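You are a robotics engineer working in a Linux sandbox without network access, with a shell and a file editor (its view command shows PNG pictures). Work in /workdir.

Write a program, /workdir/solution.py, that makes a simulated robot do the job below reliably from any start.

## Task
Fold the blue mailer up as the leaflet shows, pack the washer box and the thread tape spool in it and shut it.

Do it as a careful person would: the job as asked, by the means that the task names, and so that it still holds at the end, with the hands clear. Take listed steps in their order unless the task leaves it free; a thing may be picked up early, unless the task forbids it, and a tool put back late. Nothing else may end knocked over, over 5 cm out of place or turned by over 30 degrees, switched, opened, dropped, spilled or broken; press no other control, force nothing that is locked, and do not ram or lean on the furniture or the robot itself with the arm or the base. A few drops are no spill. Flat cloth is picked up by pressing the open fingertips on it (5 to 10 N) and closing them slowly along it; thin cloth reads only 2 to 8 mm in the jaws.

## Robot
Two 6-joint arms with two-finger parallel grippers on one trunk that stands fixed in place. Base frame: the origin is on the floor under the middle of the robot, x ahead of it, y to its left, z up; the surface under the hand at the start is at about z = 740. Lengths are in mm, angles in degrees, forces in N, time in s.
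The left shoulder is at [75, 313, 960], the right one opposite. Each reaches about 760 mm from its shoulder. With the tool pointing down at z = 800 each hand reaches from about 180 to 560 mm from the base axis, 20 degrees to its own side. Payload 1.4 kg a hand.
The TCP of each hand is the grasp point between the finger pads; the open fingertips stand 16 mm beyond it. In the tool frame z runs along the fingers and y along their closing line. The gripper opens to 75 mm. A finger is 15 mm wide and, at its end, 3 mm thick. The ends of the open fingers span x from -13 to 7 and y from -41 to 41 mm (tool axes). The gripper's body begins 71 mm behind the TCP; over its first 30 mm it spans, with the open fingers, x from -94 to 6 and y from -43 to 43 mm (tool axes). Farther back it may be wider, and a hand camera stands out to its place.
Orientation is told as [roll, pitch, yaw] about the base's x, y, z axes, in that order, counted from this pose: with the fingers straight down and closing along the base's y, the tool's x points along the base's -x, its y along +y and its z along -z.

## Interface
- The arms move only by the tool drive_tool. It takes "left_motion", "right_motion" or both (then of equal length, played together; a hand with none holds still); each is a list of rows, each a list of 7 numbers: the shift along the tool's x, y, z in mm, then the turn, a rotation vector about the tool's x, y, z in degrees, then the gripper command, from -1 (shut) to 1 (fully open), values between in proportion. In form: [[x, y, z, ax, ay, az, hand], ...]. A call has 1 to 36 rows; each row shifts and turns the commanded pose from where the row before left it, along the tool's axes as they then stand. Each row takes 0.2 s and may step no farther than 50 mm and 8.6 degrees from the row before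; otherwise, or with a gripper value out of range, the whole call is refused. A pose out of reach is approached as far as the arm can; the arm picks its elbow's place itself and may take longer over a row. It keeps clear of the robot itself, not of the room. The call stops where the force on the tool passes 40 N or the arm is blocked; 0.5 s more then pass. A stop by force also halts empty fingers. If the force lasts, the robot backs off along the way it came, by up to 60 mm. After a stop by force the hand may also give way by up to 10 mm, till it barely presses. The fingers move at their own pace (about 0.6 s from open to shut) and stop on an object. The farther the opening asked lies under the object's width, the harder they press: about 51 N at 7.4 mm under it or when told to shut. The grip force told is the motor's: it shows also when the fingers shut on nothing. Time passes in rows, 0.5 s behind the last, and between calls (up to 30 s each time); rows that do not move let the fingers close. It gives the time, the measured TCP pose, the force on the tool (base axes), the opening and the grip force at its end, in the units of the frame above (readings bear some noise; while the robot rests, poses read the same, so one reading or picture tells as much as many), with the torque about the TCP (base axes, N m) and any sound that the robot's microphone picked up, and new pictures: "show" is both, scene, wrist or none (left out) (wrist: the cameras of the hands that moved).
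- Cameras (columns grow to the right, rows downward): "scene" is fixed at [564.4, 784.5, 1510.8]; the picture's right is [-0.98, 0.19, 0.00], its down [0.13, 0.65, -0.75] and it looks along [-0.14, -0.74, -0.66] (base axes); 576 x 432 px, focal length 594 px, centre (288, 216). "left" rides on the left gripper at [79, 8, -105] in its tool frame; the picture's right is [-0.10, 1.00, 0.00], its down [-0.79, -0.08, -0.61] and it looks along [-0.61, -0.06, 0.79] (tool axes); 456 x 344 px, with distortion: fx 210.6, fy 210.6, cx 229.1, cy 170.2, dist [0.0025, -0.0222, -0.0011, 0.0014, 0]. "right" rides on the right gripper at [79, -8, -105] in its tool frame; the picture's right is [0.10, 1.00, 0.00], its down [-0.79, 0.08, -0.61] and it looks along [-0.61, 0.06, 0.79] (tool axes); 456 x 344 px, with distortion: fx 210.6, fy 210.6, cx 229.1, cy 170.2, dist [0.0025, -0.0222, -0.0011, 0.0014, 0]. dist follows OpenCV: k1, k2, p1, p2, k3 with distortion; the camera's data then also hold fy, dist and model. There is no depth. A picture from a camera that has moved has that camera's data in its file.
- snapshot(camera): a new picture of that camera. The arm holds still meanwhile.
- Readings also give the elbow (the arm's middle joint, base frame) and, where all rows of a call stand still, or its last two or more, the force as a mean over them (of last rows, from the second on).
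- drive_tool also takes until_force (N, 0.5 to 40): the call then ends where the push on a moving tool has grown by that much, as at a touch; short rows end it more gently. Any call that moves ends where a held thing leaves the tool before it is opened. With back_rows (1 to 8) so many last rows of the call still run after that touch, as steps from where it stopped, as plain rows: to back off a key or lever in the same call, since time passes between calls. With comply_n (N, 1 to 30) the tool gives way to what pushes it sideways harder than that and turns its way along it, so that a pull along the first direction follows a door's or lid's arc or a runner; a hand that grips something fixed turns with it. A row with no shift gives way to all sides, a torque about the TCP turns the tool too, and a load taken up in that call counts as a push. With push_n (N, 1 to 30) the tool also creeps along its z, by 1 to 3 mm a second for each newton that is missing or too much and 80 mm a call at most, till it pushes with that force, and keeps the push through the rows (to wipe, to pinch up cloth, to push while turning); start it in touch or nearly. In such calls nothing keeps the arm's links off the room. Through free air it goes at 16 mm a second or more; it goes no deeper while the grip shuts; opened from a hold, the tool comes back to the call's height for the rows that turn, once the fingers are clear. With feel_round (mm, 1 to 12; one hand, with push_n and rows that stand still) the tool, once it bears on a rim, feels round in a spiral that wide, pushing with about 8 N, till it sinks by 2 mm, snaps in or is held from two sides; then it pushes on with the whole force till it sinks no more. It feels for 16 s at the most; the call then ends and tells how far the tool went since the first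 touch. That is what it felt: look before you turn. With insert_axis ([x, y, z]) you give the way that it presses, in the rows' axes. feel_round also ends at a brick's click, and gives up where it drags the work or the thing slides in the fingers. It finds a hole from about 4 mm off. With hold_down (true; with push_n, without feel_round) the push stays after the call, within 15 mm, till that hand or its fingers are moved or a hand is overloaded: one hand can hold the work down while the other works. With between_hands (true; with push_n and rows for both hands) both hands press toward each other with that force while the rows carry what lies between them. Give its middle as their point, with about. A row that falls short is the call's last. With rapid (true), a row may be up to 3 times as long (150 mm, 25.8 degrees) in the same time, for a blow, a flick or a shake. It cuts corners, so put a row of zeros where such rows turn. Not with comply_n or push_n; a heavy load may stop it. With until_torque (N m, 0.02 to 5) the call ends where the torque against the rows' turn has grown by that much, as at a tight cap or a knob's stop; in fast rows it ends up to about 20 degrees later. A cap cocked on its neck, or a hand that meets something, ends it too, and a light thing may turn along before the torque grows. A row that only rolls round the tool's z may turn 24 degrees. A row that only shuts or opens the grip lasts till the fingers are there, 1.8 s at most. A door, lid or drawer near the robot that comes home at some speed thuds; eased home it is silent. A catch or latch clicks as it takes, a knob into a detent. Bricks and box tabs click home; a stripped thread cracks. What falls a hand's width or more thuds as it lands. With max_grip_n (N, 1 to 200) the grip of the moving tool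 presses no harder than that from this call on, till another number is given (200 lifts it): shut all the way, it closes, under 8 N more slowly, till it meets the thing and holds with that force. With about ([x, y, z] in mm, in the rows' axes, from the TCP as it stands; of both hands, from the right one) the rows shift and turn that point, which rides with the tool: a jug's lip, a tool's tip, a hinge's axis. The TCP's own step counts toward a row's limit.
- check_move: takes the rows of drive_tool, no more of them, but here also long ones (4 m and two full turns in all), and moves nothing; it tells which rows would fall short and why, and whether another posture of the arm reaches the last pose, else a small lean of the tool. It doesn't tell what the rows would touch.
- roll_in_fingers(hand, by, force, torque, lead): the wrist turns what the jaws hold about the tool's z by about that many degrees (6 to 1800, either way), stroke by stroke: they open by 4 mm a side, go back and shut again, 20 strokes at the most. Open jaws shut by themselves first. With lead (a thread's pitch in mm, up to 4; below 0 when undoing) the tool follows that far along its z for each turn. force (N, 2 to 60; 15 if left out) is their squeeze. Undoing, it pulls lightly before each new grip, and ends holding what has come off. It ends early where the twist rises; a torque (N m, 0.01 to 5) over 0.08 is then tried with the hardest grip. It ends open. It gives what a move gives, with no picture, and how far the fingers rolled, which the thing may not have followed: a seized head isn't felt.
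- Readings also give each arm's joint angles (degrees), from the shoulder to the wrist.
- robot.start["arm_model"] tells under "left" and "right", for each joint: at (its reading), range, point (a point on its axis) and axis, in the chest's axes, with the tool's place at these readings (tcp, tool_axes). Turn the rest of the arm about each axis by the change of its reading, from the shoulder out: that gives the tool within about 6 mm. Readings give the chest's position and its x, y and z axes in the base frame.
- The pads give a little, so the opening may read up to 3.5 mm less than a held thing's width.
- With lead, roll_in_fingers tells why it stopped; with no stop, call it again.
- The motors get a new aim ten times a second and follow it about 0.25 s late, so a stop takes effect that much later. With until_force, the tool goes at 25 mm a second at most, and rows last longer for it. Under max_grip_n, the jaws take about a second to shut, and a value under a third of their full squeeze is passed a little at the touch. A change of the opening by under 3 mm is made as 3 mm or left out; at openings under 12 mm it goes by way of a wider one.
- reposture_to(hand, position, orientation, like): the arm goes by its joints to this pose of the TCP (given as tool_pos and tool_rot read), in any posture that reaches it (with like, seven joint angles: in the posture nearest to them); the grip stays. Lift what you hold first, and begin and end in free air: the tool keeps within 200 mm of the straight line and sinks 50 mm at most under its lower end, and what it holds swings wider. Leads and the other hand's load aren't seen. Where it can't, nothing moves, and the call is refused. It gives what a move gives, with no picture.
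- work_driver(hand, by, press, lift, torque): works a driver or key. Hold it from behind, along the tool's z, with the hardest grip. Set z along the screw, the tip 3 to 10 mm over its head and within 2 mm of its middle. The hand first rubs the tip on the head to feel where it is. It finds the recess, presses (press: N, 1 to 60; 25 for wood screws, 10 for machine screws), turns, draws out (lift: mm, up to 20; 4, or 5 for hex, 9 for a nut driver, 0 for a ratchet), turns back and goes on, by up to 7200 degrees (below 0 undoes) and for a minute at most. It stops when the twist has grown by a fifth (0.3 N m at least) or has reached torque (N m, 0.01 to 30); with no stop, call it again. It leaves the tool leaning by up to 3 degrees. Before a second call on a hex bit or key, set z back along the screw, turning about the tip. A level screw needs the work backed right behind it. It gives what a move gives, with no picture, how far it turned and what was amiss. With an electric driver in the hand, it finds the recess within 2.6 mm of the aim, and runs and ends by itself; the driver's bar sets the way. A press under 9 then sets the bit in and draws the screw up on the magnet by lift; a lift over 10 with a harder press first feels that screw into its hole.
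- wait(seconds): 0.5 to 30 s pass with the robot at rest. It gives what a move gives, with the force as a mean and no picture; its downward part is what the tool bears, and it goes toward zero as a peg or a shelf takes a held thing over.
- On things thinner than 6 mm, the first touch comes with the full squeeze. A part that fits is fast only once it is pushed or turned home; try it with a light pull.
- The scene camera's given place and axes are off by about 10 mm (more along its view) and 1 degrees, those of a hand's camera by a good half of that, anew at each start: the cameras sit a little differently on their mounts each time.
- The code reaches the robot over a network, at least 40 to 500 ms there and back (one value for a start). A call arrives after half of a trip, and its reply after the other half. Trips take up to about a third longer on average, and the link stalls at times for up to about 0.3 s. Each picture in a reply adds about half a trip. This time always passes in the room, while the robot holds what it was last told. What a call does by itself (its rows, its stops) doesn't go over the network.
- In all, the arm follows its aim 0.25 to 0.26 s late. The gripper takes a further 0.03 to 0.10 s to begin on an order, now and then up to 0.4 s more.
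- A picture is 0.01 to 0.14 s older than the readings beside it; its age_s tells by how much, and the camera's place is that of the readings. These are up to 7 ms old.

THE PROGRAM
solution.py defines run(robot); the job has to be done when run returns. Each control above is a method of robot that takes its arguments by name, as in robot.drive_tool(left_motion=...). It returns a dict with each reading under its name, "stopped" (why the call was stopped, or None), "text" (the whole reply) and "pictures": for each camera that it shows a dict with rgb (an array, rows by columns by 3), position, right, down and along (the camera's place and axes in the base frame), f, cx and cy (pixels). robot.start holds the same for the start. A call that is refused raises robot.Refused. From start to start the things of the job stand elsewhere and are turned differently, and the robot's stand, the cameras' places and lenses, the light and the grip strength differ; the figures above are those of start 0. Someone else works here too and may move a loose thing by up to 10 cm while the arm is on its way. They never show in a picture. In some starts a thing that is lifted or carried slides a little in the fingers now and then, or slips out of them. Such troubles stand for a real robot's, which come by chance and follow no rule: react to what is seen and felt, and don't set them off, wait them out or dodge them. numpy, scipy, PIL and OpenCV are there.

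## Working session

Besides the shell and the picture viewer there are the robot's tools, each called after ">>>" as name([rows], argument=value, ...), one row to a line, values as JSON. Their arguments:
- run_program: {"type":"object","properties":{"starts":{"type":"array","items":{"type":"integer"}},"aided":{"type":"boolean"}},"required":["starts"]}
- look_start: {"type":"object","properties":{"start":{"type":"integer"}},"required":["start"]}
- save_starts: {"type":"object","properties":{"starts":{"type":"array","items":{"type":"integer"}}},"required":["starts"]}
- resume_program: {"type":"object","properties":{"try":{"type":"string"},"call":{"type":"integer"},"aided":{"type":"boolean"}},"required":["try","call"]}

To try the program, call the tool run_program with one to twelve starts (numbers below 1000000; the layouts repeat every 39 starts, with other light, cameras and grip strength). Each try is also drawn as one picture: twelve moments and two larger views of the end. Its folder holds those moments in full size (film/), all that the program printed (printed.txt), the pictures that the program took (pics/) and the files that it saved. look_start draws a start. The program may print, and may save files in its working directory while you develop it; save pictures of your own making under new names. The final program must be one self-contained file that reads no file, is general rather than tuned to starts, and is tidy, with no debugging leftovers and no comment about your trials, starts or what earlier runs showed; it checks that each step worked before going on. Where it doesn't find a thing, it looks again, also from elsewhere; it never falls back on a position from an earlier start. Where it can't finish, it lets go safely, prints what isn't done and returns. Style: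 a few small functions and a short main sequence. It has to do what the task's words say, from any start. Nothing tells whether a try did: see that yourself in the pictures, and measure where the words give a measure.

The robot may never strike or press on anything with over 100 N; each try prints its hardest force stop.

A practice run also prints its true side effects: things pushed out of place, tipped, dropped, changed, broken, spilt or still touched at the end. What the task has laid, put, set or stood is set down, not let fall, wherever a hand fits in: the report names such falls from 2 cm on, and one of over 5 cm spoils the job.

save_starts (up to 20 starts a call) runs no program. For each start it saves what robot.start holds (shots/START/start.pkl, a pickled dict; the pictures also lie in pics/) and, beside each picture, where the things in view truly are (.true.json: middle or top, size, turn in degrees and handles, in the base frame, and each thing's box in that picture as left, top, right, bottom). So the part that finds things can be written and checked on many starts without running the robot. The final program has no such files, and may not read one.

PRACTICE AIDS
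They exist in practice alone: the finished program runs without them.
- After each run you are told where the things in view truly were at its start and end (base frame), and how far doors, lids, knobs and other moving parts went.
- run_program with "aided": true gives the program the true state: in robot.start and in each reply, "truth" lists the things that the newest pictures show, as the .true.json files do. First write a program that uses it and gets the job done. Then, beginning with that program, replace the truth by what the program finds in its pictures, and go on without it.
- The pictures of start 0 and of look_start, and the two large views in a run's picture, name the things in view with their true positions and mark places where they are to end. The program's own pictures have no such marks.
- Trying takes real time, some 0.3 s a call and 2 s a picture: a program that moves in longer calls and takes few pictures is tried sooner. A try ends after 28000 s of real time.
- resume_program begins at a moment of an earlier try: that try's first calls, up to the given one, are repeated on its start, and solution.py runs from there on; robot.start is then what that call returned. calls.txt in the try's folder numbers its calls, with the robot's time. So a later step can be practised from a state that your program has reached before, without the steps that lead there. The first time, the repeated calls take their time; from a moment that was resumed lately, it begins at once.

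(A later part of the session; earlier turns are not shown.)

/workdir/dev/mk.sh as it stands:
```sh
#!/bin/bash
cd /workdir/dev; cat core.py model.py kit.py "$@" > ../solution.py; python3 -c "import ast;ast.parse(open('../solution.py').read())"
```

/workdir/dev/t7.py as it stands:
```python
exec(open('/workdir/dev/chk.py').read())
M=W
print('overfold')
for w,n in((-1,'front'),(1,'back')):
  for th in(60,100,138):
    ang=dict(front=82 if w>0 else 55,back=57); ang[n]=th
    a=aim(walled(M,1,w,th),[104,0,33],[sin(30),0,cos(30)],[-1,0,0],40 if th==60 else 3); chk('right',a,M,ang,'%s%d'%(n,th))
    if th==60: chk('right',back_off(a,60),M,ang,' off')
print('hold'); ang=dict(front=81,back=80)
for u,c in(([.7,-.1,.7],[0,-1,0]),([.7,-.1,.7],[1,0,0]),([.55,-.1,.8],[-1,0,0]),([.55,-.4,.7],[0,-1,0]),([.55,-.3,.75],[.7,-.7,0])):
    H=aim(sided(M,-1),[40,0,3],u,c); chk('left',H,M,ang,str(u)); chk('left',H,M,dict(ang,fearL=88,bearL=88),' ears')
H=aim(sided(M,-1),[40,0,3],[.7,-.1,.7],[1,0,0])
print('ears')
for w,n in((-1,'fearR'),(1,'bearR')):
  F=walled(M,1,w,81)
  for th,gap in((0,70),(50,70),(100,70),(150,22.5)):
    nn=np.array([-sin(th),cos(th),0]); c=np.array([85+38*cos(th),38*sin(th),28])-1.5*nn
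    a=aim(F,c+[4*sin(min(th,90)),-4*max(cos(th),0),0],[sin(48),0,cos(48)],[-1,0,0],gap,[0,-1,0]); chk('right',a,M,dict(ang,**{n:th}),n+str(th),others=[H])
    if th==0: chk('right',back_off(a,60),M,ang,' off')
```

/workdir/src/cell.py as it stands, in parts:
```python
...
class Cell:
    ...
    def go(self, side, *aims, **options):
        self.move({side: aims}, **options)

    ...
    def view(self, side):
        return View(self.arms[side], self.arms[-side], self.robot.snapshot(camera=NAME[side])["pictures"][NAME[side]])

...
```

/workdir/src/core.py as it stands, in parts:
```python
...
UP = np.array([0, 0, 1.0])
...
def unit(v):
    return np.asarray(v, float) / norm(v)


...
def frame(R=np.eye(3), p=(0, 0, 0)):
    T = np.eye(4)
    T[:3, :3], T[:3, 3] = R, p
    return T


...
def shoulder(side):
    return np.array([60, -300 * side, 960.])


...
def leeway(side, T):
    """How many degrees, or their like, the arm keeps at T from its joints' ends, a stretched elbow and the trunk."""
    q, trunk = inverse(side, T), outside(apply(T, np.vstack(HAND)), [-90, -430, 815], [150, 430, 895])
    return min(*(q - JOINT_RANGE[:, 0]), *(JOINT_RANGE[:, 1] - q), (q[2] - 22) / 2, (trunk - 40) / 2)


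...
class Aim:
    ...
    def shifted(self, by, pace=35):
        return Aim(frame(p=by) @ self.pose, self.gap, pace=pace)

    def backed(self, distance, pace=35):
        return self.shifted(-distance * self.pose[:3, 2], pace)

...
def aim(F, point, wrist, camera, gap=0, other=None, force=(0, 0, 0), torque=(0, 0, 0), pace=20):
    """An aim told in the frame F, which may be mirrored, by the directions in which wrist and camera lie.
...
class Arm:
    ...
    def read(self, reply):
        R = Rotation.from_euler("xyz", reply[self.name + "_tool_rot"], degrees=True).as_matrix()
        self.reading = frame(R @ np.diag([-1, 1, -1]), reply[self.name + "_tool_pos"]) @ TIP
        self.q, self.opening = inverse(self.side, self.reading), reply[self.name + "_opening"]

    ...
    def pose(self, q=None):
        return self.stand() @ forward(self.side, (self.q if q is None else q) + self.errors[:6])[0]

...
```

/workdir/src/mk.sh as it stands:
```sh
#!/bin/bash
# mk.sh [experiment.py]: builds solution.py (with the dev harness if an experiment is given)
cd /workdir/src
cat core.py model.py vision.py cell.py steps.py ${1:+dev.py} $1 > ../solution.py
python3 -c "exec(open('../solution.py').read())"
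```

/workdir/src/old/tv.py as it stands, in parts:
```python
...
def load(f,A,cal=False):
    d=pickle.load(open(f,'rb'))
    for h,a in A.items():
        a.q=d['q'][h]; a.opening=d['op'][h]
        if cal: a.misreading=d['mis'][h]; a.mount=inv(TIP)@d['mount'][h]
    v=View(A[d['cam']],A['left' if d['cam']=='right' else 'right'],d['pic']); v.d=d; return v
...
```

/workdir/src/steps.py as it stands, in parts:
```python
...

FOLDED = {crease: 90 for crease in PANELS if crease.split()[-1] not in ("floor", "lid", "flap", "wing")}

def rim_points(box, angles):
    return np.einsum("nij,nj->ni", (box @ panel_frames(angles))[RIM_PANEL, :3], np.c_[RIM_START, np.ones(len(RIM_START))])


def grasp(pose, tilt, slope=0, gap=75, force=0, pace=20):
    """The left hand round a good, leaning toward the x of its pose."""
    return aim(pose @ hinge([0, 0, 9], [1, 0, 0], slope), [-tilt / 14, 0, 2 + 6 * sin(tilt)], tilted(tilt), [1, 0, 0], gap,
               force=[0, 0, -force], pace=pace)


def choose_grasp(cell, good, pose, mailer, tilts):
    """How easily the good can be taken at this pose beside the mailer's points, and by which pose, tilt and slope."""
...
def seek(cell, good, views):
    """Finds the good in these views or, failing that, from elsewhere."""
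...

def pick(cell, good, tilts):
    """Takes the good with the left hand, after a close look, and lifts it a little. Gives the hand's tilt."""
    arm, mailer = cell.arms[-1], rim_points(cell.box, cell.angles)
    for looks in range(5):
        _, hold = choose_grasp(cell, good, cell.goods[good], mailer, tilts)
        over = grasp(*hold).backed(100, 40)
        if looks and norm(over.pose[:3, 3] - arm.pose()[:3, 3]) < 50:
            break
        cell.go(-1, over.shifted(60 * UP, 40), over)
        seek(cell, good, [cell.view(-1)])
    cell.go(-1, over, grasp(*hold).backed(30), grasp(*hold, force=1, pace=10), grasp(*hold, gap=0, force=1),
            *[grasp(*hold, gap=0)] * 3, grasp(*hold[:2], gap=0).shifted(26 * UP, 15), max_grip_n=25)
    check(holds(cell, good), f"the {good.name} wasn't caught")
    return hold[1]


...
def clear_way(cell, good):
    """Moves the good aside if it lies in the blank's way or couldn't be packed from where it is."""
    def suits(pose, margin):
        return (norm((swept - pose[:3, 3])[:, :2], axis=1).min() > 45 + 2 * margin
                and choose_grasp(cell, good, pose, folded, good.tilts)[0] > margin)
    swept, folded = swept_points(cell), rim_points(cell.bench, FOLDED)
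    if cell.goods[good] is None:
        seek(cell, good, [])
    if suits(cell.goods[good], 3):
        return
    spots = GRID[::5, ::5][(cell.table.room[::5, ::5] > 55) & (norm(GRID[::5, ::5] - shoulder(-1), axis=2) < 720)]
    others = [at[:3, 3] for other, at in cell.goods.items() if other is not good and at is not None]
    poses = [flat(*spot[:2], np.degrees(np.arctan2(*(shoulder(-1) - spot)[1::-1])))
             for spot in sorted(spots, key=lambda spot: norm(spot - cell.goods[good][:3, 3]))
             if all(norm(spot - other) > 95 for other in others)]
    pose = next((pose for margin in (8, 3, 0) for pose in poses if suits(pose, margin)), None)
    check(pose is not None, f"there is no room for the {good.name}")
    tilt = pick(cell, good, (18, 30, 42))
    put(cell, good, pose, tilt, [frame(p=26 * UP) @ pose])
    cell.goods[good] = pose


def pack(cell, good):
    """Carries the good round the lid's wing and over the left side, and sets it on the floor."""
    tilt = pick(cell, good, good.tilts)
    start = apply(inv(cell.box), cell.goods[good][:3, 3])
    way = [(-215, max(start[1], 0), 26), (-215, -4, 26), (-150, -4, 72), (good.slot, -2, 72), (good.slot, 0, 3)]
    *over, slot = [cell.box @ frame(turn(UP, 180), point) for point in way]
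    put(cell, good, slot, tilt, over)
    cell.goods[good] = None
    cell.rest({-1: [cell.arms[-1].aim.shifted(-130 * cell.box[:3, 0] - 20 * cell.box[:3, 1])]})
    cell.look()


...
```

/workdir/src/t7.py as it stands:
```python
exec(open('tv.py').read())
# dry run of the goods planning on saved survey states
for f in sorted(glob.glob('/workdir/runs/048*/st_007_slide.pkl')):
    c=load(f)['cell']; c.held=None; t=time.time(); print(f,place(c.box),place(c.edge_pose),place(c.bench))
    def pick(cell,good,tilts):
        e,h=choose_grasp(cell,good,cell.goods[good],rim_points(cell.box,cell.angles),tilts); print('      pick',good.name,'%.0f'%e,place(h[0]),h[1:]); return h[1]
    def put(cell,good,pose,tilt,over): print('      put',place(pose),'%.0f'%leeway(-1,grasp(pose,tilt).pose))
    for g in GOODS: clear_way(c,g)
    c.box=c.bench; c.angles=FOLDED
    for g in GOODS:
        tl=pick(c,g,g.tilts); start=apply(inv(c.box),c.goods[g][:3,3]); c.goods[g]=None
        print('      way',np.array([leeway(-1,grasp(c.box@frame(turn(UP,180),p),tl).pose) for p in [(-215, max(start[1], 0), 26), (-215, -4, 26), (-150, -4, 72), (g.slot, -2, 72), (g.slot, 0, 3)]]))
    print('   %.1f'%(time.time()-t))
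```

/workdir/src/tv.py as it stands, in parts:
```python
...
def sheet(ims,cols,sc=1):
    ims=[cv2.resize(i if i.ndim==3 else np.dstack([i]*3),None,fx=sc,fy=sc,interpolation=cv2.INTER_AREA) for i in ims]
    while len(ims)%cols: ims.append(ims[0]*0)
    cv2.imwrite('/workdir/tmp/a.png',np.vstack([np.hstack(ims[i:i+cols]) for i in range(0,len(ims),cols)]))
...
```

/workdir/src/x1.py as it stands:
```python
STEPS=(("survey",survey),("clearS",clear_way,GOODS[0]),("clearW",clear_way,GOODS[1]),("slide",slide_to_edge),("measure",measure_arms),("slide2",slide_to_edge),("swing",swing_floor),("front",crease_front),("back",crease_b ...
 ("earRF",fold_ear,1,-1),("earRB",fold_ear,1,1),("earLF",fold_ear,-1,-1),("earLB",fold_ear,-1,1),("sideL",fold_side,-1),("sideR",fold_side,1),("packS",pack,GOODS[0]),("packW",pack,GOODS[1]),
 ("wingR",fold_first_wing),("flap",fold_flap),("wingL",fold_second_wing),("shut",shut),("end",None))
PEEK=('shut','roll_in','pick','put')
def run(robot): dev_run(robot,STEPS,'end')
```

```bash
cd /workdir/src; cat > t8.py <<'E'
exec(open('tv.py').read())
ims=[]
for f in sorted(glob.glob('/workdir/runs/048_start0/v0*.pkl'))[:6]:
    v=load(f); ims.append(v.rgb[...,::-1])
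sheet(ims,3,1.2)
E
python3 t8.py; cat /workdir/runs/048_start4/log.txt | cut -c1-200 | head -70
```

```text
== survey (call 0)
  #1 survey:760 t3 r p[ 349. -341.  969.] e[-1.1 -0.9 -1. ] o74.9 | l p[349. 340. 970.] e[-1.   0.  -0.1] o74.9
  #4 survey:760 t5 r p[ 379. -140.  968.] e[-0.7  0.4 -2.2] o74.9 | l p[377. 143. 969.] e[-3.2  3.2 -1.3] o74.9
  #7 survey:760 t8 r p[ 450. -260.  960.] e[0.2 0.5 0.1] o74.9 | l p[447. 258. 958.] e[-2.9 -1.7 -1.6] o74.9
  LOOK 9 survey:767 cpu 1.8 est [ 510.2 -266.9  121.4] 
        true [519.0, -269.0, 741.0] 121.0 t0 
        edge -45 256 goal None errors [-0.1  0.4  0.   2.  -0.6  0.6  1.1 -1.2  0.9 -0.1 -0.7  0.  -0.3  0.2 -0.1] [ 0.1  0.1  0.6  1.2 -0.5 -2.5 -1.1  1.2 -0.5 -0.1 -1.1  0.  -0.2 -0.2 -0.1]
== slide (call 7)
  #11 stroke:846 t21 r p[ -2. 109. 130.] e[-1.8 -3.1  0.1] o74.5 | l p[208. -50. 126.] e[-1.7  3.  -3.8] o74.9
  LOOK 13 stroke:848 cpu 0.9 est [ 525.8 -207.2  121.1] 
        true [532.0, -209.0, 742.0] 121.0 t0 
        edge -45 260 goal [ 400.2  -60.8 -135. ] errors [-0.2  0.8  0.4  1.3 -1.1  0.6  1.2 -0.5  1.1  0.  -0.8  0.1 -0.3  0.2 -0.1] [ 0.   0.1  0.4  1.1 -0.3 -2.4 -1.2  0.5 -1.  -0.1 -1.   0.  -0.2 -
  #14 stroke:846 t28 r p[-86. 121. 130.] e[ 0.2 -2.1  0.2] o74.5 | l p[173.  46. 128.] e[ 2.1 -3.3 -2.3] o74.5
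  LOOK 16 stroke:848 cpu 1.0 est [ 523.6 -189.4  134.3] 
        true [530.0, -191.0, 742.0] 134.0 t0 
        edge -45 260 goal [ 403.1  -63.6 -135. ] errors [-0.3  0.8  0.4  1.2 -1.   0.5  1.5 -0.6  1.  -0.  -0.9  0.1 -0.2  0.2 -0.1] [ 0.   0.3  0.2  1.  -0.2 -2.4 -1.5  0.6 -0.8 -0.1 -0.9  0.  -0.2 -
  #17 stroke:846 t35 r p[-88. 122. 126.] e[-0.3  0.7 -4.5] o74.9 | l p[170.  44. 132.] e[ 1.2 -3.4  2.2] o74.9
  LOOK 19 stroke:848 cpu 1.0 est [ 519.7 -175.9  146.2] 
        true [526.0, -177.0, 742.0] 146.0 t0 
        edge -45 260 goal [ 403.1  -63.6 -135. ] errors [-0.3  0.8  0.5  1.3 -1.   0.4  2.  -1.   0.8 -0.1 -0.9  0.1 -0.2  0.2 -0.1] [ 0.   0.6  0.1  1.  -0.2 -2.5 -2.   1.  -0.3 -0.1 -0.9  0.  -0.2 -
  #20 stroke:846 t42 r p[-52. 184. 129.] e[-0.5  0.5 -1. ] o74.5 | l p[ 50. -66. 127.] e[-0.2  0.6 -3.4] o74.5
  LOOK 22 stroke:848 cpu 1.2 est [ 511.8 -155.   159.3] 
        true [517.0, -156.0, 742.0] 159.0 t0 
        edge -45 260 goal [ 403.1  -63.6 -135. ] errors [-0.3  1.   0.4  1.3 -0.9  0.5  1.7 -0.6  1.4 -0.1 -0.9  0.1 -0.2  0.1 -0. ] [ 0.1  0.6  0.1  0.9 -0.3 -2.5 -1.8  0.6 -0.3 -0.1 -1.   0.  -0.2 -
  #23 stroke:846 t49 r p[-55. 183. 127.] e[-0. -1. -3.] o74.9 | l p[ 48. -68. 126.] e[ 1.9 -1.7 -4.1] o74.9
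  LOOK 25 stroke:848 cpu 1.1 est [ 501.2 -136.2  172.1] 
        true [506.0, -138.0, 742.0] 172.0 t0 
        edge -45 260 goal [ 403.1  -63.6 -135. ] errors [-0.3  1.2  0.3  1.2 -0.9  0.5  1.5 -0.7  1.8 -0.1 -1.   0.1 -0.2  0.2 -0. ] [-0.   0.7  0.   0.9 -0.3 -2.6 -1.5  0.7 -0.3 -0.1 -1.  -0.  -0.2 -
  #26 stroke:846 t56 r p[-58. 188. 130.] e[ 0.8  1.9 -0.3] o74.9 | l p[ 41. -66. 125.] e[-1.5 -1.2 -5.4] o74.9
  LOOK 28 stroke:848 cpu 1.1 est [ 493.6 -123.9 -175.7] 
        true [499.0, -125.0, 742.0] -176.0 t0 
        edge -45 260 goal [ 403.1  -63.6 -135. ] errors [-0.3  1.2  0.3  1.1 -0.9  0.5  1.4 -1.   1.7 -0.1 -1.   0.1 -0.2  0.2 -0. ] [-0.1  0.7 -0.   0.9 -0.3 -2.5 -1.5  1.  -0.2 -0.1 -1.  -0.  -0.2 -
  #29 stroke:846 t64 r p[-58. 189. 127.] e[ 1.   0.9 -3.3] o74.9 | l p[ 40. -63. 124.] e[-1.4 -0.8 -6.1] o74.9
  LOOK 31 stroke:848 cpu 1.2 est [ 486.6 -116.  -162.4] 
        true [491.0, -117.0, 741.0] -163.0 t0 
        edge -45 260 goal [ 403.1  -63.6 -135. ] errors [-0.4  1.2  0.4  1.  -0.9  0.5  1.4 -1.2  1.4 -0.2 -1.   0.1 -0.2  0.2 -0. ] [-0.1  0.9 -0.1  0.9 -0.3 -2.5 -1.4  1.2  0.2 -0.1 -1.  -0.  -0.2 -
  #32 stroke:846 t71 r p[-27. 136. 128.] e[ 0.6  2.1 -2.3] o74.9 | l p[  73. -116.  125.] e[-0.9  1.2 -5. ] o74.9
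  LOOK 34 stroke:848 cpu 1.1 est [ 440.1  -77.9 -147.2] 
        true [446.0, -78.0, 742.0] -147.0 t0 
        edge -45 260 goal [ 403.1  -63.6 -135. ] errors [-0.4  1.2  0.4  1.  -0.9  0.5  1.5 -1.3  1.1 -0.2 -1.1  0.1 -0.2  0.1 -0. ] [-0.1  1.3 -0.2  0.9 -0.3 -2.5 -1.5  1.3  0.7 -0.2 -1.2 -0.  -0.2 -
  #35 stroke:846 t79 r p[168.   2. 129.] e[-2.   2.7 -1.2] o74.9 | l p[-120.  -63.  126.] e[ 3.2  0.4 -3.9] o74.9
  LOOK 37 stroke:848 cpu 1.2 est [ 417.6  -65.7 -139. ] 
        true [421.0, -66.0, 742.0] -139.0 t0 
        edge -45 260 goal [ 403.1  -63.6 -135. ] errors [-0.4  1.3  0.4  0.9 -0.9  0.5  1.3 -1.7  1.4 -0.2 -1.1  0.1 -0.2  0.1 -0. ] [-0.2  1.1 -0.4  1.1 -0.2 -2.6 -1.3  1.7 -0.  -0.1 -1.  -0.  -0.2 -
  #38 stroke:846 t85 r p[156.   1. 132.] e[-2.9  1.6  1.5] o74.9 | l p[-139.  -23.  129.] e[ 1.5 -1.  -0.7] o74.5
  LOOK 40 stroke:848 cpu 1.2 est [ 412.9  -65.3 -137.8] 
        true [416.0, -66.0, 742.0] -138.0 t0 
        edge -44 268 goal [ 403.1  -63.6 -135. ] errors [-0.4  1.3  0.5  0.8 -0.9  0.4  1.1 -2.   1.7 -0.1 -1.1  0.1 -0.2  0.1 -0. ] [-0.2  1.  -0.5  1.2 -0.1 -2.6 -1.1  2.  -0.8 -0.  -1.  -0.  -0.2 -
== measure (call 38)
  #41 measure_arms:868 t90 r p[142.  52. 109.] e[ 0.6 -0.3 -0.7] o74.9 | l p[ -56. -119.  108.] e[ 0.6 -3.6 -2. ] o74.5
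  #44 measure_arms:868 t94 r p[121.  86. 148.] e[ 1.2 -0.2 -1.6] o74.9 | l p[-84. -88. 150.] e[ 2.6 -0.5  0.1] o74.5
  #47 measure_arms:868 t99 r p[149. 139. 119.] e[-0.2  1.7 -0.9] o74.9 | l p[-139. -110.  118.] e[ 2.6 -1.7 -2.1] o74.5
  #50 measure_arms:868 t105 r p[118.  83. 120.] e[1.5 0.2 0.1] o74.9 | l p[-81. -88. 117.] e[ 1.6 -3.6 -3.2] o74.5
  #53 measure_arms:868 t109 r p[196.  83. 149.] e[ 1.8 -1.  -0.9] o74.9 | l p[ -93. -164.  148.] e[ 2.8 -2.5 -2. ] o74.5
  LOOK 55 measure_arms:868 cpu 3.6 est [ 411.6  -66.7 -137.7] 
        true [416.0, -66.0, 742.0] -138.0 t0 
        edge -45 260 goal [ 405.2  -65.7 -135. ] errors [-0.3  1.1  0.4  0.9 -0.7  0.5  1.1 -1.4  1.6 -0.  -0.9  0.1 -0.2 -0.  -0.2] [-0.1  0.7 -0.1  0.8 -0.1 -2.5 -1.1  1.4 -0.1 -0.2 -0.8 -0.  -0.3 -
== slide2 (call 53)
  #56 stroke:846 t120 r p[156.   1. 129.] e[ 2.1  2.3 -0.9] o74.9 | l p[-144.  -18.  127.] e[ 1.2 -2.7 -3.1] o74.9
  LOOK 58 stroke:848 cpu 1.6 est [ 410.4  -65.3 -137. ] 
        true [414.0, -65.0, 742.0] -137.0 t0 
        edge -44 268 goal [ 403.1  -63.6 -135. ] errors [-0.3  1.1  0.5  0.9 -0.7  0.5  1.  -1.6  1.7 -0.  -1.   0.1 -0.2 -0.  -0.2] [-0.1  0.6 -0.1  0.9 -0.  -2.5 -1.   1.6 -0.4 -0.1 -0.8 -0.  -0.3 -
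== swing (call 56)
  #59 swing_floor:920 t126 r p[58. 85.  4.] e[ 3.4  0.9 -0.8] o0.0
        true [414.0, -65.0, 742.0] -137.0 t0 
  #62 swing_floor:922 t137 l p[-49. 119. 158.] e[1.1 1.5 1.2] o72.1
        true [460.0, -113.0, 795.0] -138.0 t102 front=4 back=101
  #65 swing_floor:926 t145 l p[-41. -22. 119.] e[ 3.1 -0.2 -2.3] o2.4
        true [432.0, -82.0, 786.0] -138.0 t55 front=5 back=55
  #67 swing_floor:929 t148 r p[192.  84. 151.] e[-1.1  1.2  0.5] o74.9
```

View /workdir/tmp/a.png

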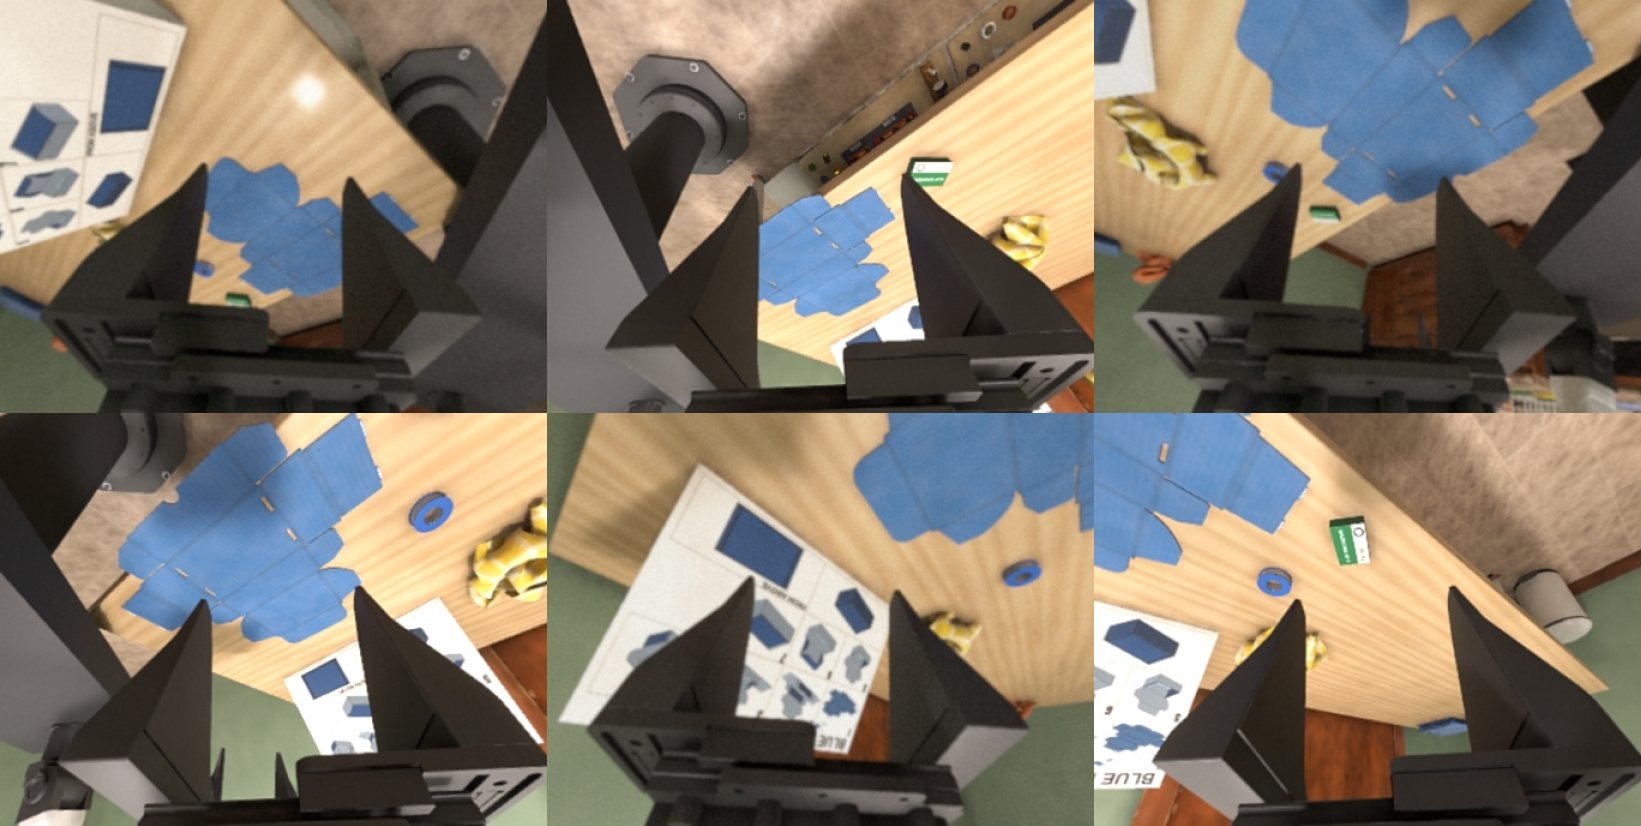

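```bash
cd /workdir/src; python3 - <<'E'
s=open('steps.py').read()
s=s.replace('''def pick(cell, good, tilts):
    """Takes the good with the left hand, after a close look, and lifts it a little. Gives the hand's tilt."""
    arm, mailer = cell.arms[-1], rim_points(cell.box, cell.angles)
    for looks in range(5):
        _, hold = choose_grasp(cell, good, cell.goods[good], mailer, tilts)
        over = grasp(*hold).backed(100, 40)
        if looks and norm(over.pose[:3, 3] - arm.pose()[:3, 3]) < 50:
            break
        cell.go(-1, over.shifted(60 * UP, 40), over)
        seek(cell, good, [cell.view(-1)])
''','''def draw_near(cell, good):
    """Slides a good that lies too far out for a grasp toward the left arm, with a fingertip on top of it."""
    def tip(drawn, height, force=0, pace=15):
        return aim(np.eye(4), middle + drawn * near + (good.height + height) * UP, UP + 1.1 * near, np.cross(near, UP),
                   force=force * (near / 2 - UP), pace=pace)
    middle = cell.goods[good][:3, 3]
    near = unit((shoulder(-1) - middle) * [1, 1, 0])
    way = norm((shoulder(-1) - middle)[:2]) - FAR + 35
    cell.go(-1, tip(30, 60, pace=35), tip(0, 12), tip(0, -3, 3), tip(way, -3, 3), tip(way - 5, 0), tip(way, 50))
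    cell.goods[good] = frame(p=way * near) @ cell.goods[good]


def pick(cell, good, tilts):
    """Takes the good with the left hand, after a close look, and lifts it a little. Gives the hand's tilt."""
    arm, mailer = cell.arms[-1], rim_points(cell.box, cell.angles)
    for looks in range(6):
        if looks and norm((shoulder(-1) - cell.goods[good][:3, 3])[:2]) > FAR:
            draw_near(cell, good)
        _, hold = choose_grasp(cell, good, cell.goods[good], mailer, tilts)
        over = grasp(*hold).backed(100, 40)
        if looks and arm.opening > 70 and norm(over.pose[:3, 3] - arm.pose()[:3, 3]) < 50:
            break
        cell.go(-1, over.shifted(60 * UP, 40), over)
        seek(cell, good, [cell.view(-1)])
''')
s=s.replace('''FOLDED = {crease''','''FAR = 660
FOLDED = {crease''')
s=s.replace('''    tilt = pick(cell, good, (18, 30, 42))
''','''    tilt = pick(cell, good, [tilt for tilt in (*good.tilts, 42) if leeway(-1, grasp(pose, tilt).pose) > 0] or good.tilts)
''')
s=s.replace("(-215, max(start[1], 0), 26)","(-215, np.clip(start[1], 0, 110), 26)")
open('steps.py','w').write(s)
E
sed -i 's/(-215, max(start\[1\], 0), 26)/(-215, np.clip(start[1], 0, 110), 26)/' t7.py; python3 t7.py; ./mk.sh x1.py
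```

```text
/workdir/runs/048_start0/st_007_slide.pkl [ 357.2   18.1 -135.9] [ 421.8   93.1 -120. ] [400.   0. -90.]
      pick thread tape spool 14 [625.  100.2 160. ] (32, 0)
      put [660.  180.  168.7] 12
      pick washer box 14 [ 560.   233.4 -177.3] (30, 0)
      put [620. 300. 180.] 25
      pick thread tape spool 14 [660.  180.  148.7] (42, 0)
      way [27.8 27.7 42.3 39.2 40.5]
      pick washer box 14 [620. 300. 180.] (30, 0)
      way [28.9 34.7 45.2 39.1 41. ]
   0.3
/workdir/runs/048_start18/st_007_slide.pkl [ 422.4  -96.2 -134.6] [ 420.8   10.7 -127. ] [400. -20. -92.]
      pick washer box 14 [580.6 186.1 152.2] (18, 0)
      put [600.  220.  171.6] 14
      pick thread tape spool 9 [664.4  75.8 160. ] (42, 0)
      way [26.8 29.5 43.5 37.  38.3]
      pick washer box 14 [600.  220.  171.6] (30, 0)
      way [26.6 36.  43.4 37.  38.9]
   0.2
/workdir/runs/048_start36/st_007_slide.pkl [411.7 -84.8 -70.8] [ 400.3  132.5 -122. ] [400.   0. -90.]
      pick thread tape spool 14 [634.2 134.9 120. ] (42, 0)
      put [680.  200.  170.8] 20
      pick washer box 14 [488.4 194.5  88.4] (18, 0)
      put [620. 300. 180.] 8
      pick thread tape spool 9 [680.  200.  170.8] (42, 0)
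      way [27.8 27.7 42.3 39.2 40.5]
      pick washer box 14 [620. 300. 180.] (30, 0)
      way [28.9 34.7 45.2 39.1 41. ]
   0.3
/workdir/runs/048_start4/st_007_slide.pkl [ 510.2 -266.9  121.4] [ 400.2  -60.8 -135. ] [400.  -76.  -97.6]
      pick thread tape spool -4 [669.6 -15.1  80. ] (42, 0)
      put [680.  140.  165.5] 16
      pick washer box 14 [ 586.5  115.1 -157.7] (30, 0)
      put [580.  160.  164.9] 29
      pick thread tape spool 5 [680.  140.  145.5] (42, 0)
      way [18.5 33.3 40.  29.7 31.1]
      pick washer box 14 [580.  160.  164.9] (18, 0)
      way [15.2 39.1 34.3 23.1 25.6]
   0.6
```

>>> run_program(starts=[0,4,18,22], aided=true)

```text
start 0: the program ran to its end; ended at 486 s after 192 calls; force stops 0; side effects: returns lid is still touched; returns left dust is still touched; washer box was let fall 3 cm into its place; picture: runs/049_start0/film.png
truly, at the start (base frame, mm): blue mailer middle [364.0, 16.0, 741.0], turned -137.0 degrees; washer box middle [567.0, 229.0, 749.0], turned -178.0 degrees; blue mailer inside top [366.0, 13.0, 743.0], turned -137.0 degrees; thread tape spool middle [633.0, 96.0, 748.0], turned 35.0 degrees; blue mailer right outer wall middle [278.0, -65.0, 741.0], turned to -0.0 degrees (shut 90.0, open 0.0); blue mailer right wall top middle [254.0, -87.0, 741.0], turned to 0.0 degrees (shut 90.0, open 0.0); blue mailer right front ear middle [229.0, 1.0, 741.0], turned to -0.0 degrees (shut 90.0, open 0.0); blue mailer right inner wall middle [231.0, -109.0, 741.0], turned to 0.0 degrees (shut 90.0, open 0.0); blue mailer right back ear middle [340.0, -118.0, 741.0], turned to 0.0 degrees (shut 90.0, open 0.0); blue mailer front wall middle [307.0, 76.0, 741.0], turned to -0.0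 degrees (shut 90.0, open 0.0); blue mailer back wall middle [421.0, -45.0, 741.0], turned to -0.0 degrees (shut 90.0, open 0.0); blue mailer right lid wing middle [405.0, -172.0, 741.0], turned to 0.0 degrees (shut 90.0, open 0.0); blue mailer lid middle [476.0, -104.0, 741.0], turned to -0.0 degrees (shut 90.0, open 0.0); blue mailer left front ear middle [387.0, 149.0, 741.0], turned to -0.0 degrees (shut 90.0, open 0.0); blue mailer left outer wall middle [449.0, 96.0, 741.0], turned to -0.0 degrees (shut 90.0, open 0.0); blue mailer left back ear middle [499.0, 30.0, 741.0], turned to 0.0 degrees (shut 90.0, open 0.0)
truly, at the end (base frame, mm): blue mailer middle [400.0, 10.0, 742.0], turned -104.0 degrees; washer box middle [435.0, 30.0, 752.0], turned 77.0 degrees; blue mailer inside top [404.0, 9.0, 743.0], turned -104.0 degrees; thread tape spool middle [400.0, -29.0, 751.0], turned -35.0 degrees; blue mailer left lid wing middle [476.0, 92.0, 853.0], turned to 2.7 degrees (shut 90.0, open 0.0); blue mailer left wall top middle [421.0, 93.0, 800.0], turned to 89.1 degrees (shut 90.0, open 0.0); blue mailer left inner wall middle [420.0, 89.0, 771.0], turned to 90.2 degrees (shut 90.0, open 0.0); blue mailer lid middle [452.0, -3.0, 852.0], turned to -0.6 degrees (shut 90.0, open 0.0); blue mailer left outer wall middle [422.0, 96.0, 771.0], turned to 89.5 degrees (shut 90.0, open 0.0); blue mailer back wall middle [452.0, -3.0, 771.0], turned to 90.4 degrees (shut 90.0, open 0.0); blue mailer tuck flap middle [447.0, -2.0, 929.0], turned to 14.1 degrees (shut 90.0, open 0.0); blue mailer front wall middle [348.0, 24.0, 770.0], turned to 89.5 degrees (shut 90.0, open 0.0); blue mailer right lid wing middle [413.0, -70.0, 853.0], turned to 96.0 degrees (shut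 90.0, open 0.0); blue mailer right wall top middle [379.0, -72.0, 800.0], turned to 91.8 degrees (shut 90.0, open 0.0); blue mailer right inner wall middle [380.0, -68.0, 771.0], turned to 87.5 degrees (shut 90.0, open 0.0); blue mailer right outer wall middle [378.0, -75.0, 771.0], turned to 89.5 degrees (shut 90.0, open 0.0)
truly, parts that move: blue mailer right outer wall turns from 90 (shut) to 0 (open) degrees: -0 at the start, -0 to 90.4 on the way, 89.5 at the end; blue mailer right wall top turns from 90 (shut) to 0 (open) degrees: 0 at the start, -0.2 to 98.3 on the way, 91.8 at the end; blue mailer right front ear turns from 90 (shut) to 0 (open) degrees: -0 at the start, -4.6 to 160.1 on the way, 89.5 at the end; blue mailer right inner wall turns from 90 (shut) to 0 (open) degrees: 0 at the start, 0 to 110.3 on the way, 87.5 at the end; blue mailer right back ear turns from 90 (shut) to 0 (open) degrees: 0 at the start, -4.5 to 152 on the way, 89.5 at the end; blue mailer front wall turns from 90 (shut) to 0 (open) degrees: -0 at the start, -0 to 138 on the way, 89.5 at the end; blue mailer back wall turns from 90 (shut) to 0 (open) degrees: -0 at the start, -0.1 to 137.4 on the way, 90.4 at the end; blue mailer right lid wing turns from 90 (shut) to 0 (open) degrees: 0 at the start, 0 to 163 on the way, 96 at the end
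FAILED flap the flap doesn't stay bent

start 4: the program ran to its end; ended at 335 s after 129 calls; force stops 0; side effects: returns front is still touched; picture: runs/049_start4/film.png
truly, at the start (base frame, mm): blue mailer middle [519.0, -269.0, 741.0], turned 121.0 degrees; washer box middle [595.0, 117.0, 749.0], turned 22.0 degrees; blue mailer inside top [515.0, -271.0, 743.0], turned 121.0 degrees; thread tape spool middle [679.0, -20.0, 748.0], turned 55.0 degrees; blue mailer right lid wing middle [327.0, -271.0, 741.0], turned to 0.0 degrees (shut 90.0, open 0.0); blue mailer right back ear middle [393.0, -218.0, 741.0], turned to 0.0 degrees (shut 90.0, open 0.0); blue mailer lid middle [378.0, -354.0, 741.0], turned to -0.0 degrees (shut 90.0, open 0.0); blue mailer tuck flap middle [312.0, -395.0, 741.0], turned to -0.0 degrees (shut 90.0, open 0.0); blue mailer back wall middle [448.0, -312.0, 741.0], turned to -0.0 degrees (shut 90.0, open 0.0); blue mailer right outer wall middle [458.0, -168.0, 741.0], turned to -0.0 degrees (shut 90.0, open 0.0); blue mailer right wall top middle [441.0, -141.0, 741.0], turned to 0.0 degrees (shut 90.0, open 0.0); blue mailer right inner wall middle [424.0, -114.0, 741.0], turned to 0.0 degrees (shut 90.0, open 0.0); blue mailer left lid wing middle [429.0, -438.0, 741.0], turned to 0.0 degrees (shut 90.0, open 0.0); blue mailer left back ear middle [505.0, -404.0, 741.0], turned to 0.0 degrees (shut 90.0, open 0.0); blue mailer right front ear middle [532.0, -134.0, 741.0], turned to -0.0 degrees (shut 90.0, open 0.0); blue mailer front wall middle [589.0, -226.0, 741.0], turned to 0.0 degrees (shut 90.0, open 0.0)
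truly, at the end (base frame, mm): blue mailer middle [400.0, -74.0, 742.0], turned -97.0 degrees; washer box middle [583.0, 158.0, 749.0], turned -15.0 degrees; blue mailer inside top [404.0, -74.0, 743.0], turned -97.0 degrees; thread tape spool middle [688.0, 139.0, 748.0], turned 81.0 degrees; blue mailer right front ear middle [359.0, -154.0, 770.0], turned to 90.5 degrees (shut 90.0, open 0.0); blue mailer front wall middle [346.0, -67.0, 770.0], turned to 88.2 degrees (shut 90.0, open 0.0); blue mailer right outer wall middle [386.0, -190.0, 742.0], turned to 0.7 degrees (shut 90.0, open 0.0); blue mailer right back ear middle [426.0, -162.0, 773.0], turned to 89.4 degrees (shut 90.0, open 0.0); blue mailer right wall top middle [382.0, -222.0, 742.0], turned to 1.1 degrees (shut 90.0, open 0.0); blue mailer back wall middle [459.0, -81.0, 770.0], turned to 79.6 degrees (shut 90.0, open 0.0); blue mailer left front ear middle [380.0, 16.0, 770.0], turned to 86.8 degrees (shut 90.0, open 0.0); blue mailer right inner wall middle [379.0, -254.0, 743.0], turned to 0.3 degrees (shut 90.0, open 0.0); blue mailer right lid wing middle [462.0, -180.0, 851.0], turned to 0.5 degrees (shut 90.0, open 0.0); blue mailer lid middle [474.0, -83.0, 850.0], turned to -0.7 degrees (shut 90.0, open 0.0); blue mailer left lid wing middle [486.0, 15.0, 851.0], turned to 0.6 degrees (shut 90.0, open 0.0); blue mailer left inner wall middle [422.0, 107.0, 742.0], turned to -0.0 degrees (shut 90.0, open 0.0)
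truly, parts that move: blue mailer right lid wing turns from 90 (shut) to 0 (open) degrees: 0 at the start, 0 to 0.6 on the way, 0.5 at the end; blue mailer right back ear turns from 90 (shut) to 0 (open) degrees: 0 at the start, -3.6 to 152.7 on the way, 89.4 at the end; blue mailer lid turns from 90 (shut) to 0 (open) degrees: -0 at the start, -0.7 to 0.5 on the way, -0.7 at the end; blue mailer tuck flap turns from 90 (shut) to 0 (open) degrees: -0 at the start, -0 to 0.4 on the way, 0.4 at the end; blue mailer back wall turns from 90 (shut) to 0 (open) degrees: -0 at the start, -0 to 137.4 on the way, 79.6 at the end; blue mailer right outer wall turns from 90 (shut) to 0 (open) degrees: -0 at the start, -0 to 2.6 on the way, 0.7 at the end; blue mailer right wall top turns from 90 (shut) to 0 (open) degrees: 0 at the start, -0.2 to 2.2 on the way, 1.1 at the end; blue mailer right inner wall turns from 90 (shut) to 0 (open) degrees: 0 at the start, 0 to 0.4 on the way, 0.3 at the end
FAILED earLB an ear doesn't stay in

start 18: the program ran to its end; ended at 325 s after 110 calls; force stops 0; side effects: none; picture: runs/049_start18/film.png
truly, at the start (base frame, mm): blue mailer middle [421.0, -96.0, 741.0], turned -135.0 degrees; washer box middle [581.0, 189.0, 749.0], turned 152.0 degrees; blue mailer inside top [424.0, -99.0, 743.0], turned -135.0 degrees; thread tape spool middle [665.0, 78.0, 748.0], turned 45.0 degrees; blue mailer right front ear middle [287.0, -115.0, 741.0], turned to -0.0 degrees (shut 90.0, open 0.0); blue mailer right outer wall middle [338.0, -179.0, 741.0], turned to -0.0 degrees (shut 90.0, open 0.0); blue mailer right wall top middle [315.0, -202.0, 741.0], turned to 0.0 degrees (shut 90.0, open 0.0); blue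 mailer front wall middle [363.0, -37.0, 741.0], turned to 0.0 degrees (shut 90.0, open 0.0); blue mailer right inner wall middle [293.0, -224.0, 741.0], turned to 0.0 degrees (shut 90.0, open 0.0); blue mailer right back ear middle [402.0, -230.0, 741.0], turned to 0.0 degrees (shut 90.0, open 0.0); blue mailer back wall middle [480.0, -155.0, 741.0], turned to -0.0 degrees (shut 90.0, open 0.0); blue mailer left front ear middle [440.0, 39.0, 741.0], turned to -0.0 degrees (shut 90.0, open 0.0); blue mailer left outer wall middle [504.0, -13.0, 741.0], turned to -0.0 degrees (shut 90.0, open 0.0); blue mailer right lid wing middle [468.0, -282.0, 741.0], turned to 0.0 degrees (shut 90.0, open 0.0); blue mailer lid middle [537.0, -212.0, 741.0], turned to -0.0 degrees (shut 90.0, open 0.0); blue mailer left back ear middle [556.0, -77.0, 741.0], turned to 0.0 degrees (shut 90.0, open 0.0)
truly, at the end (base frame, mm): blue mailer middle [382.0, -32.0, 741.0], turned -95.0 degrees; washer box middle [592.0, 219.0, 749.0], turned 171.0 degrees; blue mailer inside top [386.0, -32.0, 743.0], turned -95.0 degrees; thread tape spool middle [665.0, 78.0, 748.0], turned 45.0 degrees; blue mailer left wall top middle [393.0, 91.0, 791.0], turned to 45.6 degrees (shut 90.0, open 0.0); blue mailer right lid wing middle [447.0, -137.0, 851.0], turned to -1.5 degrees (shut 90.0, open 0.0); blue mailer left inner wall middle [391.0, 64.0, 803.0], turned to 63.5 degrees (shut 90.0, open 0.0); blue mailer right inner wall middle [365.0, -213.0, 743.0], turned to 0.9 degrees (shut 90.0, open 0.0); blue mailer right wall top middle [368.0, -181.0, 742.0], turned to 0.9 degrees (shut 90.0, open 0.0); blue mailer right front ear middle [340.0, -112.0, 772.0], turned to 94.4 degrees (shut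 90.0, open 0.0); blue mailer left lid wing middle [465.0, 59.0, 851.0], turned to 0.0 degrees (shut 90.0, open 0.0); blue mailer left outer wall middle [392.0, 74.0, 764.0], turned to 51.9 degrees (shut 90.0, open 0.0); blue mailer left front ear middle [356.0, 56.0, 772.0], turned to 89.1 degrees (shut 90.0, open 0.0); blue mailer right back ear middle [410.0, -120.0, 773.0], turned to 88.9 degrees (shut 90.0, open 0.0); blue mailer right outer wall middle [371.0, -149.0, 742.0], turned to 0.4 degrees (shut 90.0, open 0.0); blue mailer left back ear middle [425.0, 50.0, 773.0], turned to 88.7 degrees (shut 90.0, open 0.0)
truly, parts that move: blue mailer right front ear turns from 90 (shut) to 0 (open) degrees: -0 at the start, -4.4 to 161.2 on the way, 94.4 at the end; blue mailer right outer wall turns from 90 (shut) to 0 (open) degrees: -0 at the start, -0 to 7.9 on the way, 0.4 at the end; blue mailer right wall top turns from 90 (shut) to 0 (open) degrees: 0 at the start, -0.2 to 3.4 on the way, 0.9 at the end; blue mailer front wall turns from 90 (shut) to 0 (open) degrees: 0 at the start, 0 to 138 on the way, 82.2 at the end; blue mailer right inner wall turns from 90 (shut) to 0 (open) degrees: 0 at the start, 0 to 2.8 on the way, 0.9 at the end; blue mailer right back ear turns from 90 (shut) to 0 (open) degrees: 0 at the start, -3.7 to 152.7 on the way, 88.9 at the end; blue mailer back wall turns from 90 (shut) to 0 (open) degrees: -0 at the start, -0 to 137.5 on the way, 83.4 at the end; blue mailer left front ear turns from 90 (shut) to 0 (open) degrees: -0 at the start, -4.4 to 151.4 on the way, 89.1 at the end
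FAILED sideL the tabs haven't clicked home

start 22: the program ran to its end; ended at 540 s after 201 calls; force stops 0; side effects: returns lid is still touched; returns left dust is still touched; picture: runs/049_start22/film.png
truly, at the start (base frame, mm): blue mailer middle [244.0, -131.0, 741.0], turned -135.0 degrees; washer box middle [404.0, 137.0, 749.0], turned 151.0 degrees; blue mailer inside top [247.0, -134.0, 743.0], turned -135.0 degrees; thread tape spool middle [488.0, 42.0, 748.0], turned 45.0 degrees; blue mailer lid middle [361.0, -248.0, 741.0], turned to -0.0 degrees (shut 90.0, open 0.0); blue mailer tuck flap middle [415.0, -302.0, 741.0], turned to -0.0 degrees (shut 90.0, open 0.0); blue mailer right lid wing middle [292.0, -317.0, 741.0], turned to 0.0 degrees (shut 90.0, open 0.0); blue mailer left lid wing middle [430.0, -179.0, 741.0], turned to 0.0 degrees (shut 90.0, open 0.0); blue mailer back wall middle [303.0, -190.0, 741.0], turned to -0.0 degrees (shut 90.0, open 0.0); blue mailer right back ear middle [225.0, -266.0, 741.0], turned to 0.0 degrees (shut 90.0, open 0.0); blue mailer left back ear middle [379.0, -112.0, 741.0], turned to 0.0 degrees (shut 90.0, open 0.0); leaflet middle [554.0, -441.0, 873.0], turned -135.0 degrees; blue mailer left front ear middle [263.0, 3.0, 741.0], turned to -0.0 degrees (shut 90.0, open 0.0); blue mailer right outer wall middle [161.0, -214.0, 741.0], turned to -0.0 degrees (shut 90.0, open 0.0); blue mailer left inner wall middle [373.0, -3.0, 741.0], turned to 0.0 degrees (shut 90.0, open 0.0); blue mailer left wall top middle [350.0, -25.0, 741.0], turned to 0.0 degrees (shut 90.0, open 0.0)
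truly, at the end (base frame, mm): blue mailer middle [391.0, 11.0, 742.0], turned -93.0 degrees; washer box middle [399.0, 43.0, 752.0], turned 89.0 degrees; blue mailer inside top [395.0, 11.0, 743.0], turned -93.0 degrees; thread tape spool middle [396.0, -27.0, 751.0], turned 89.0 degrees; blue mailer left lid wing middle [449.0, 107.0, 853.0], turned to 1.9 degrees (shut 90.0, open 0.0); blue mailer left wall top middle [395.0, 96.0, 799.0], turned to 93.0 degrees (shut 90.0, open 0.0); blue mailer lid middle [445.0, 9.0, 852.0], turned to -0.7 degrees (shut 90.0, open 0.0); blue mailer left inner wall middle [395.0, 93.0, 771.0], turned to 86.3 degrees (shut 90.0, open 0.0); blue mailer left outer wall middle [395.0, 100.0, 771.0], turned to 89.5 degrees (shut 90.0, open 0.0); blue mailer back wall middle [445.0, 9.0, 771.0], turned to 90.2 degrees (shut 90.0, open 0.0); blue mailer tuck flap middle [440.0, 9.0, 929.0], turned to 12.8 degrees (shut 90.0, open 0.0); blue mailer front wall middle [337.0, 14.0, 770.0], turned to 89.6 degrees (shut 90.0, open 0.0); blue mailer right lid wing middle [420.0, -71.0, 853.0], turned to 81.0 degrees (shut 90.0, open 0.0); blue mailer right wall top middle [386.0, -74.0, 799.0], turned to 92.7 degrees (shut 90.0, open 0.0); blue mailer right inner wall middle [387.0, -70.0, 771.0], turned to 86.6 degrees (shut 90.0, open 0.0); blue mailer right outer wall middle [386.0, -77.0, 771.0], turned to 89.5 degrees (shut 90.0, open 0.0)
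truly, parts that move: blue mailer lid turns from 90 (shut) to 0 (open) degrees: -0 at the start, -11.3 to 1.9 on the way, -0.7 at the end; blue mailer tuck flap turns from 90 (shut) to 0 (open) degrees: -0 at the start, -1.5 to 27.8 on the way, 12.8 at the end; blue mailer right lid wing turns from 90 (shut) to 0 (open) degrees: 0 at the start, -0.6 to 172 on the way, 81 at the end; blue mailer left lid wing turns from 90 (shut) to 0 (open) degrees: 0 at the start, 0 to 2.3 on the way, 1.9 at the end; blue mailer back wall turns from 90 (shut) to 0 (open) degrees: -0 at the start, -0 to 137.4 on the way, 90.2 at the end; blue mailer right back ear turns from 90 (shut) to 0 (open) degrees: 0 at the start, -3.7 to 148.2 on the way, 89.5 at the end; blue mailer left back ear turns from 90 (shut) to 0 (open) degrees: 0 at the start, -1.2 to 148.9 on the way, 89.5 at the end; blue mailer left front ear turns from 90 (shut) to 0 (open) degrees: -0 at the start, -4.8 to 146.8 on the way, 89.5 at the end
FAILED flap the flap doesn't stay bent
```

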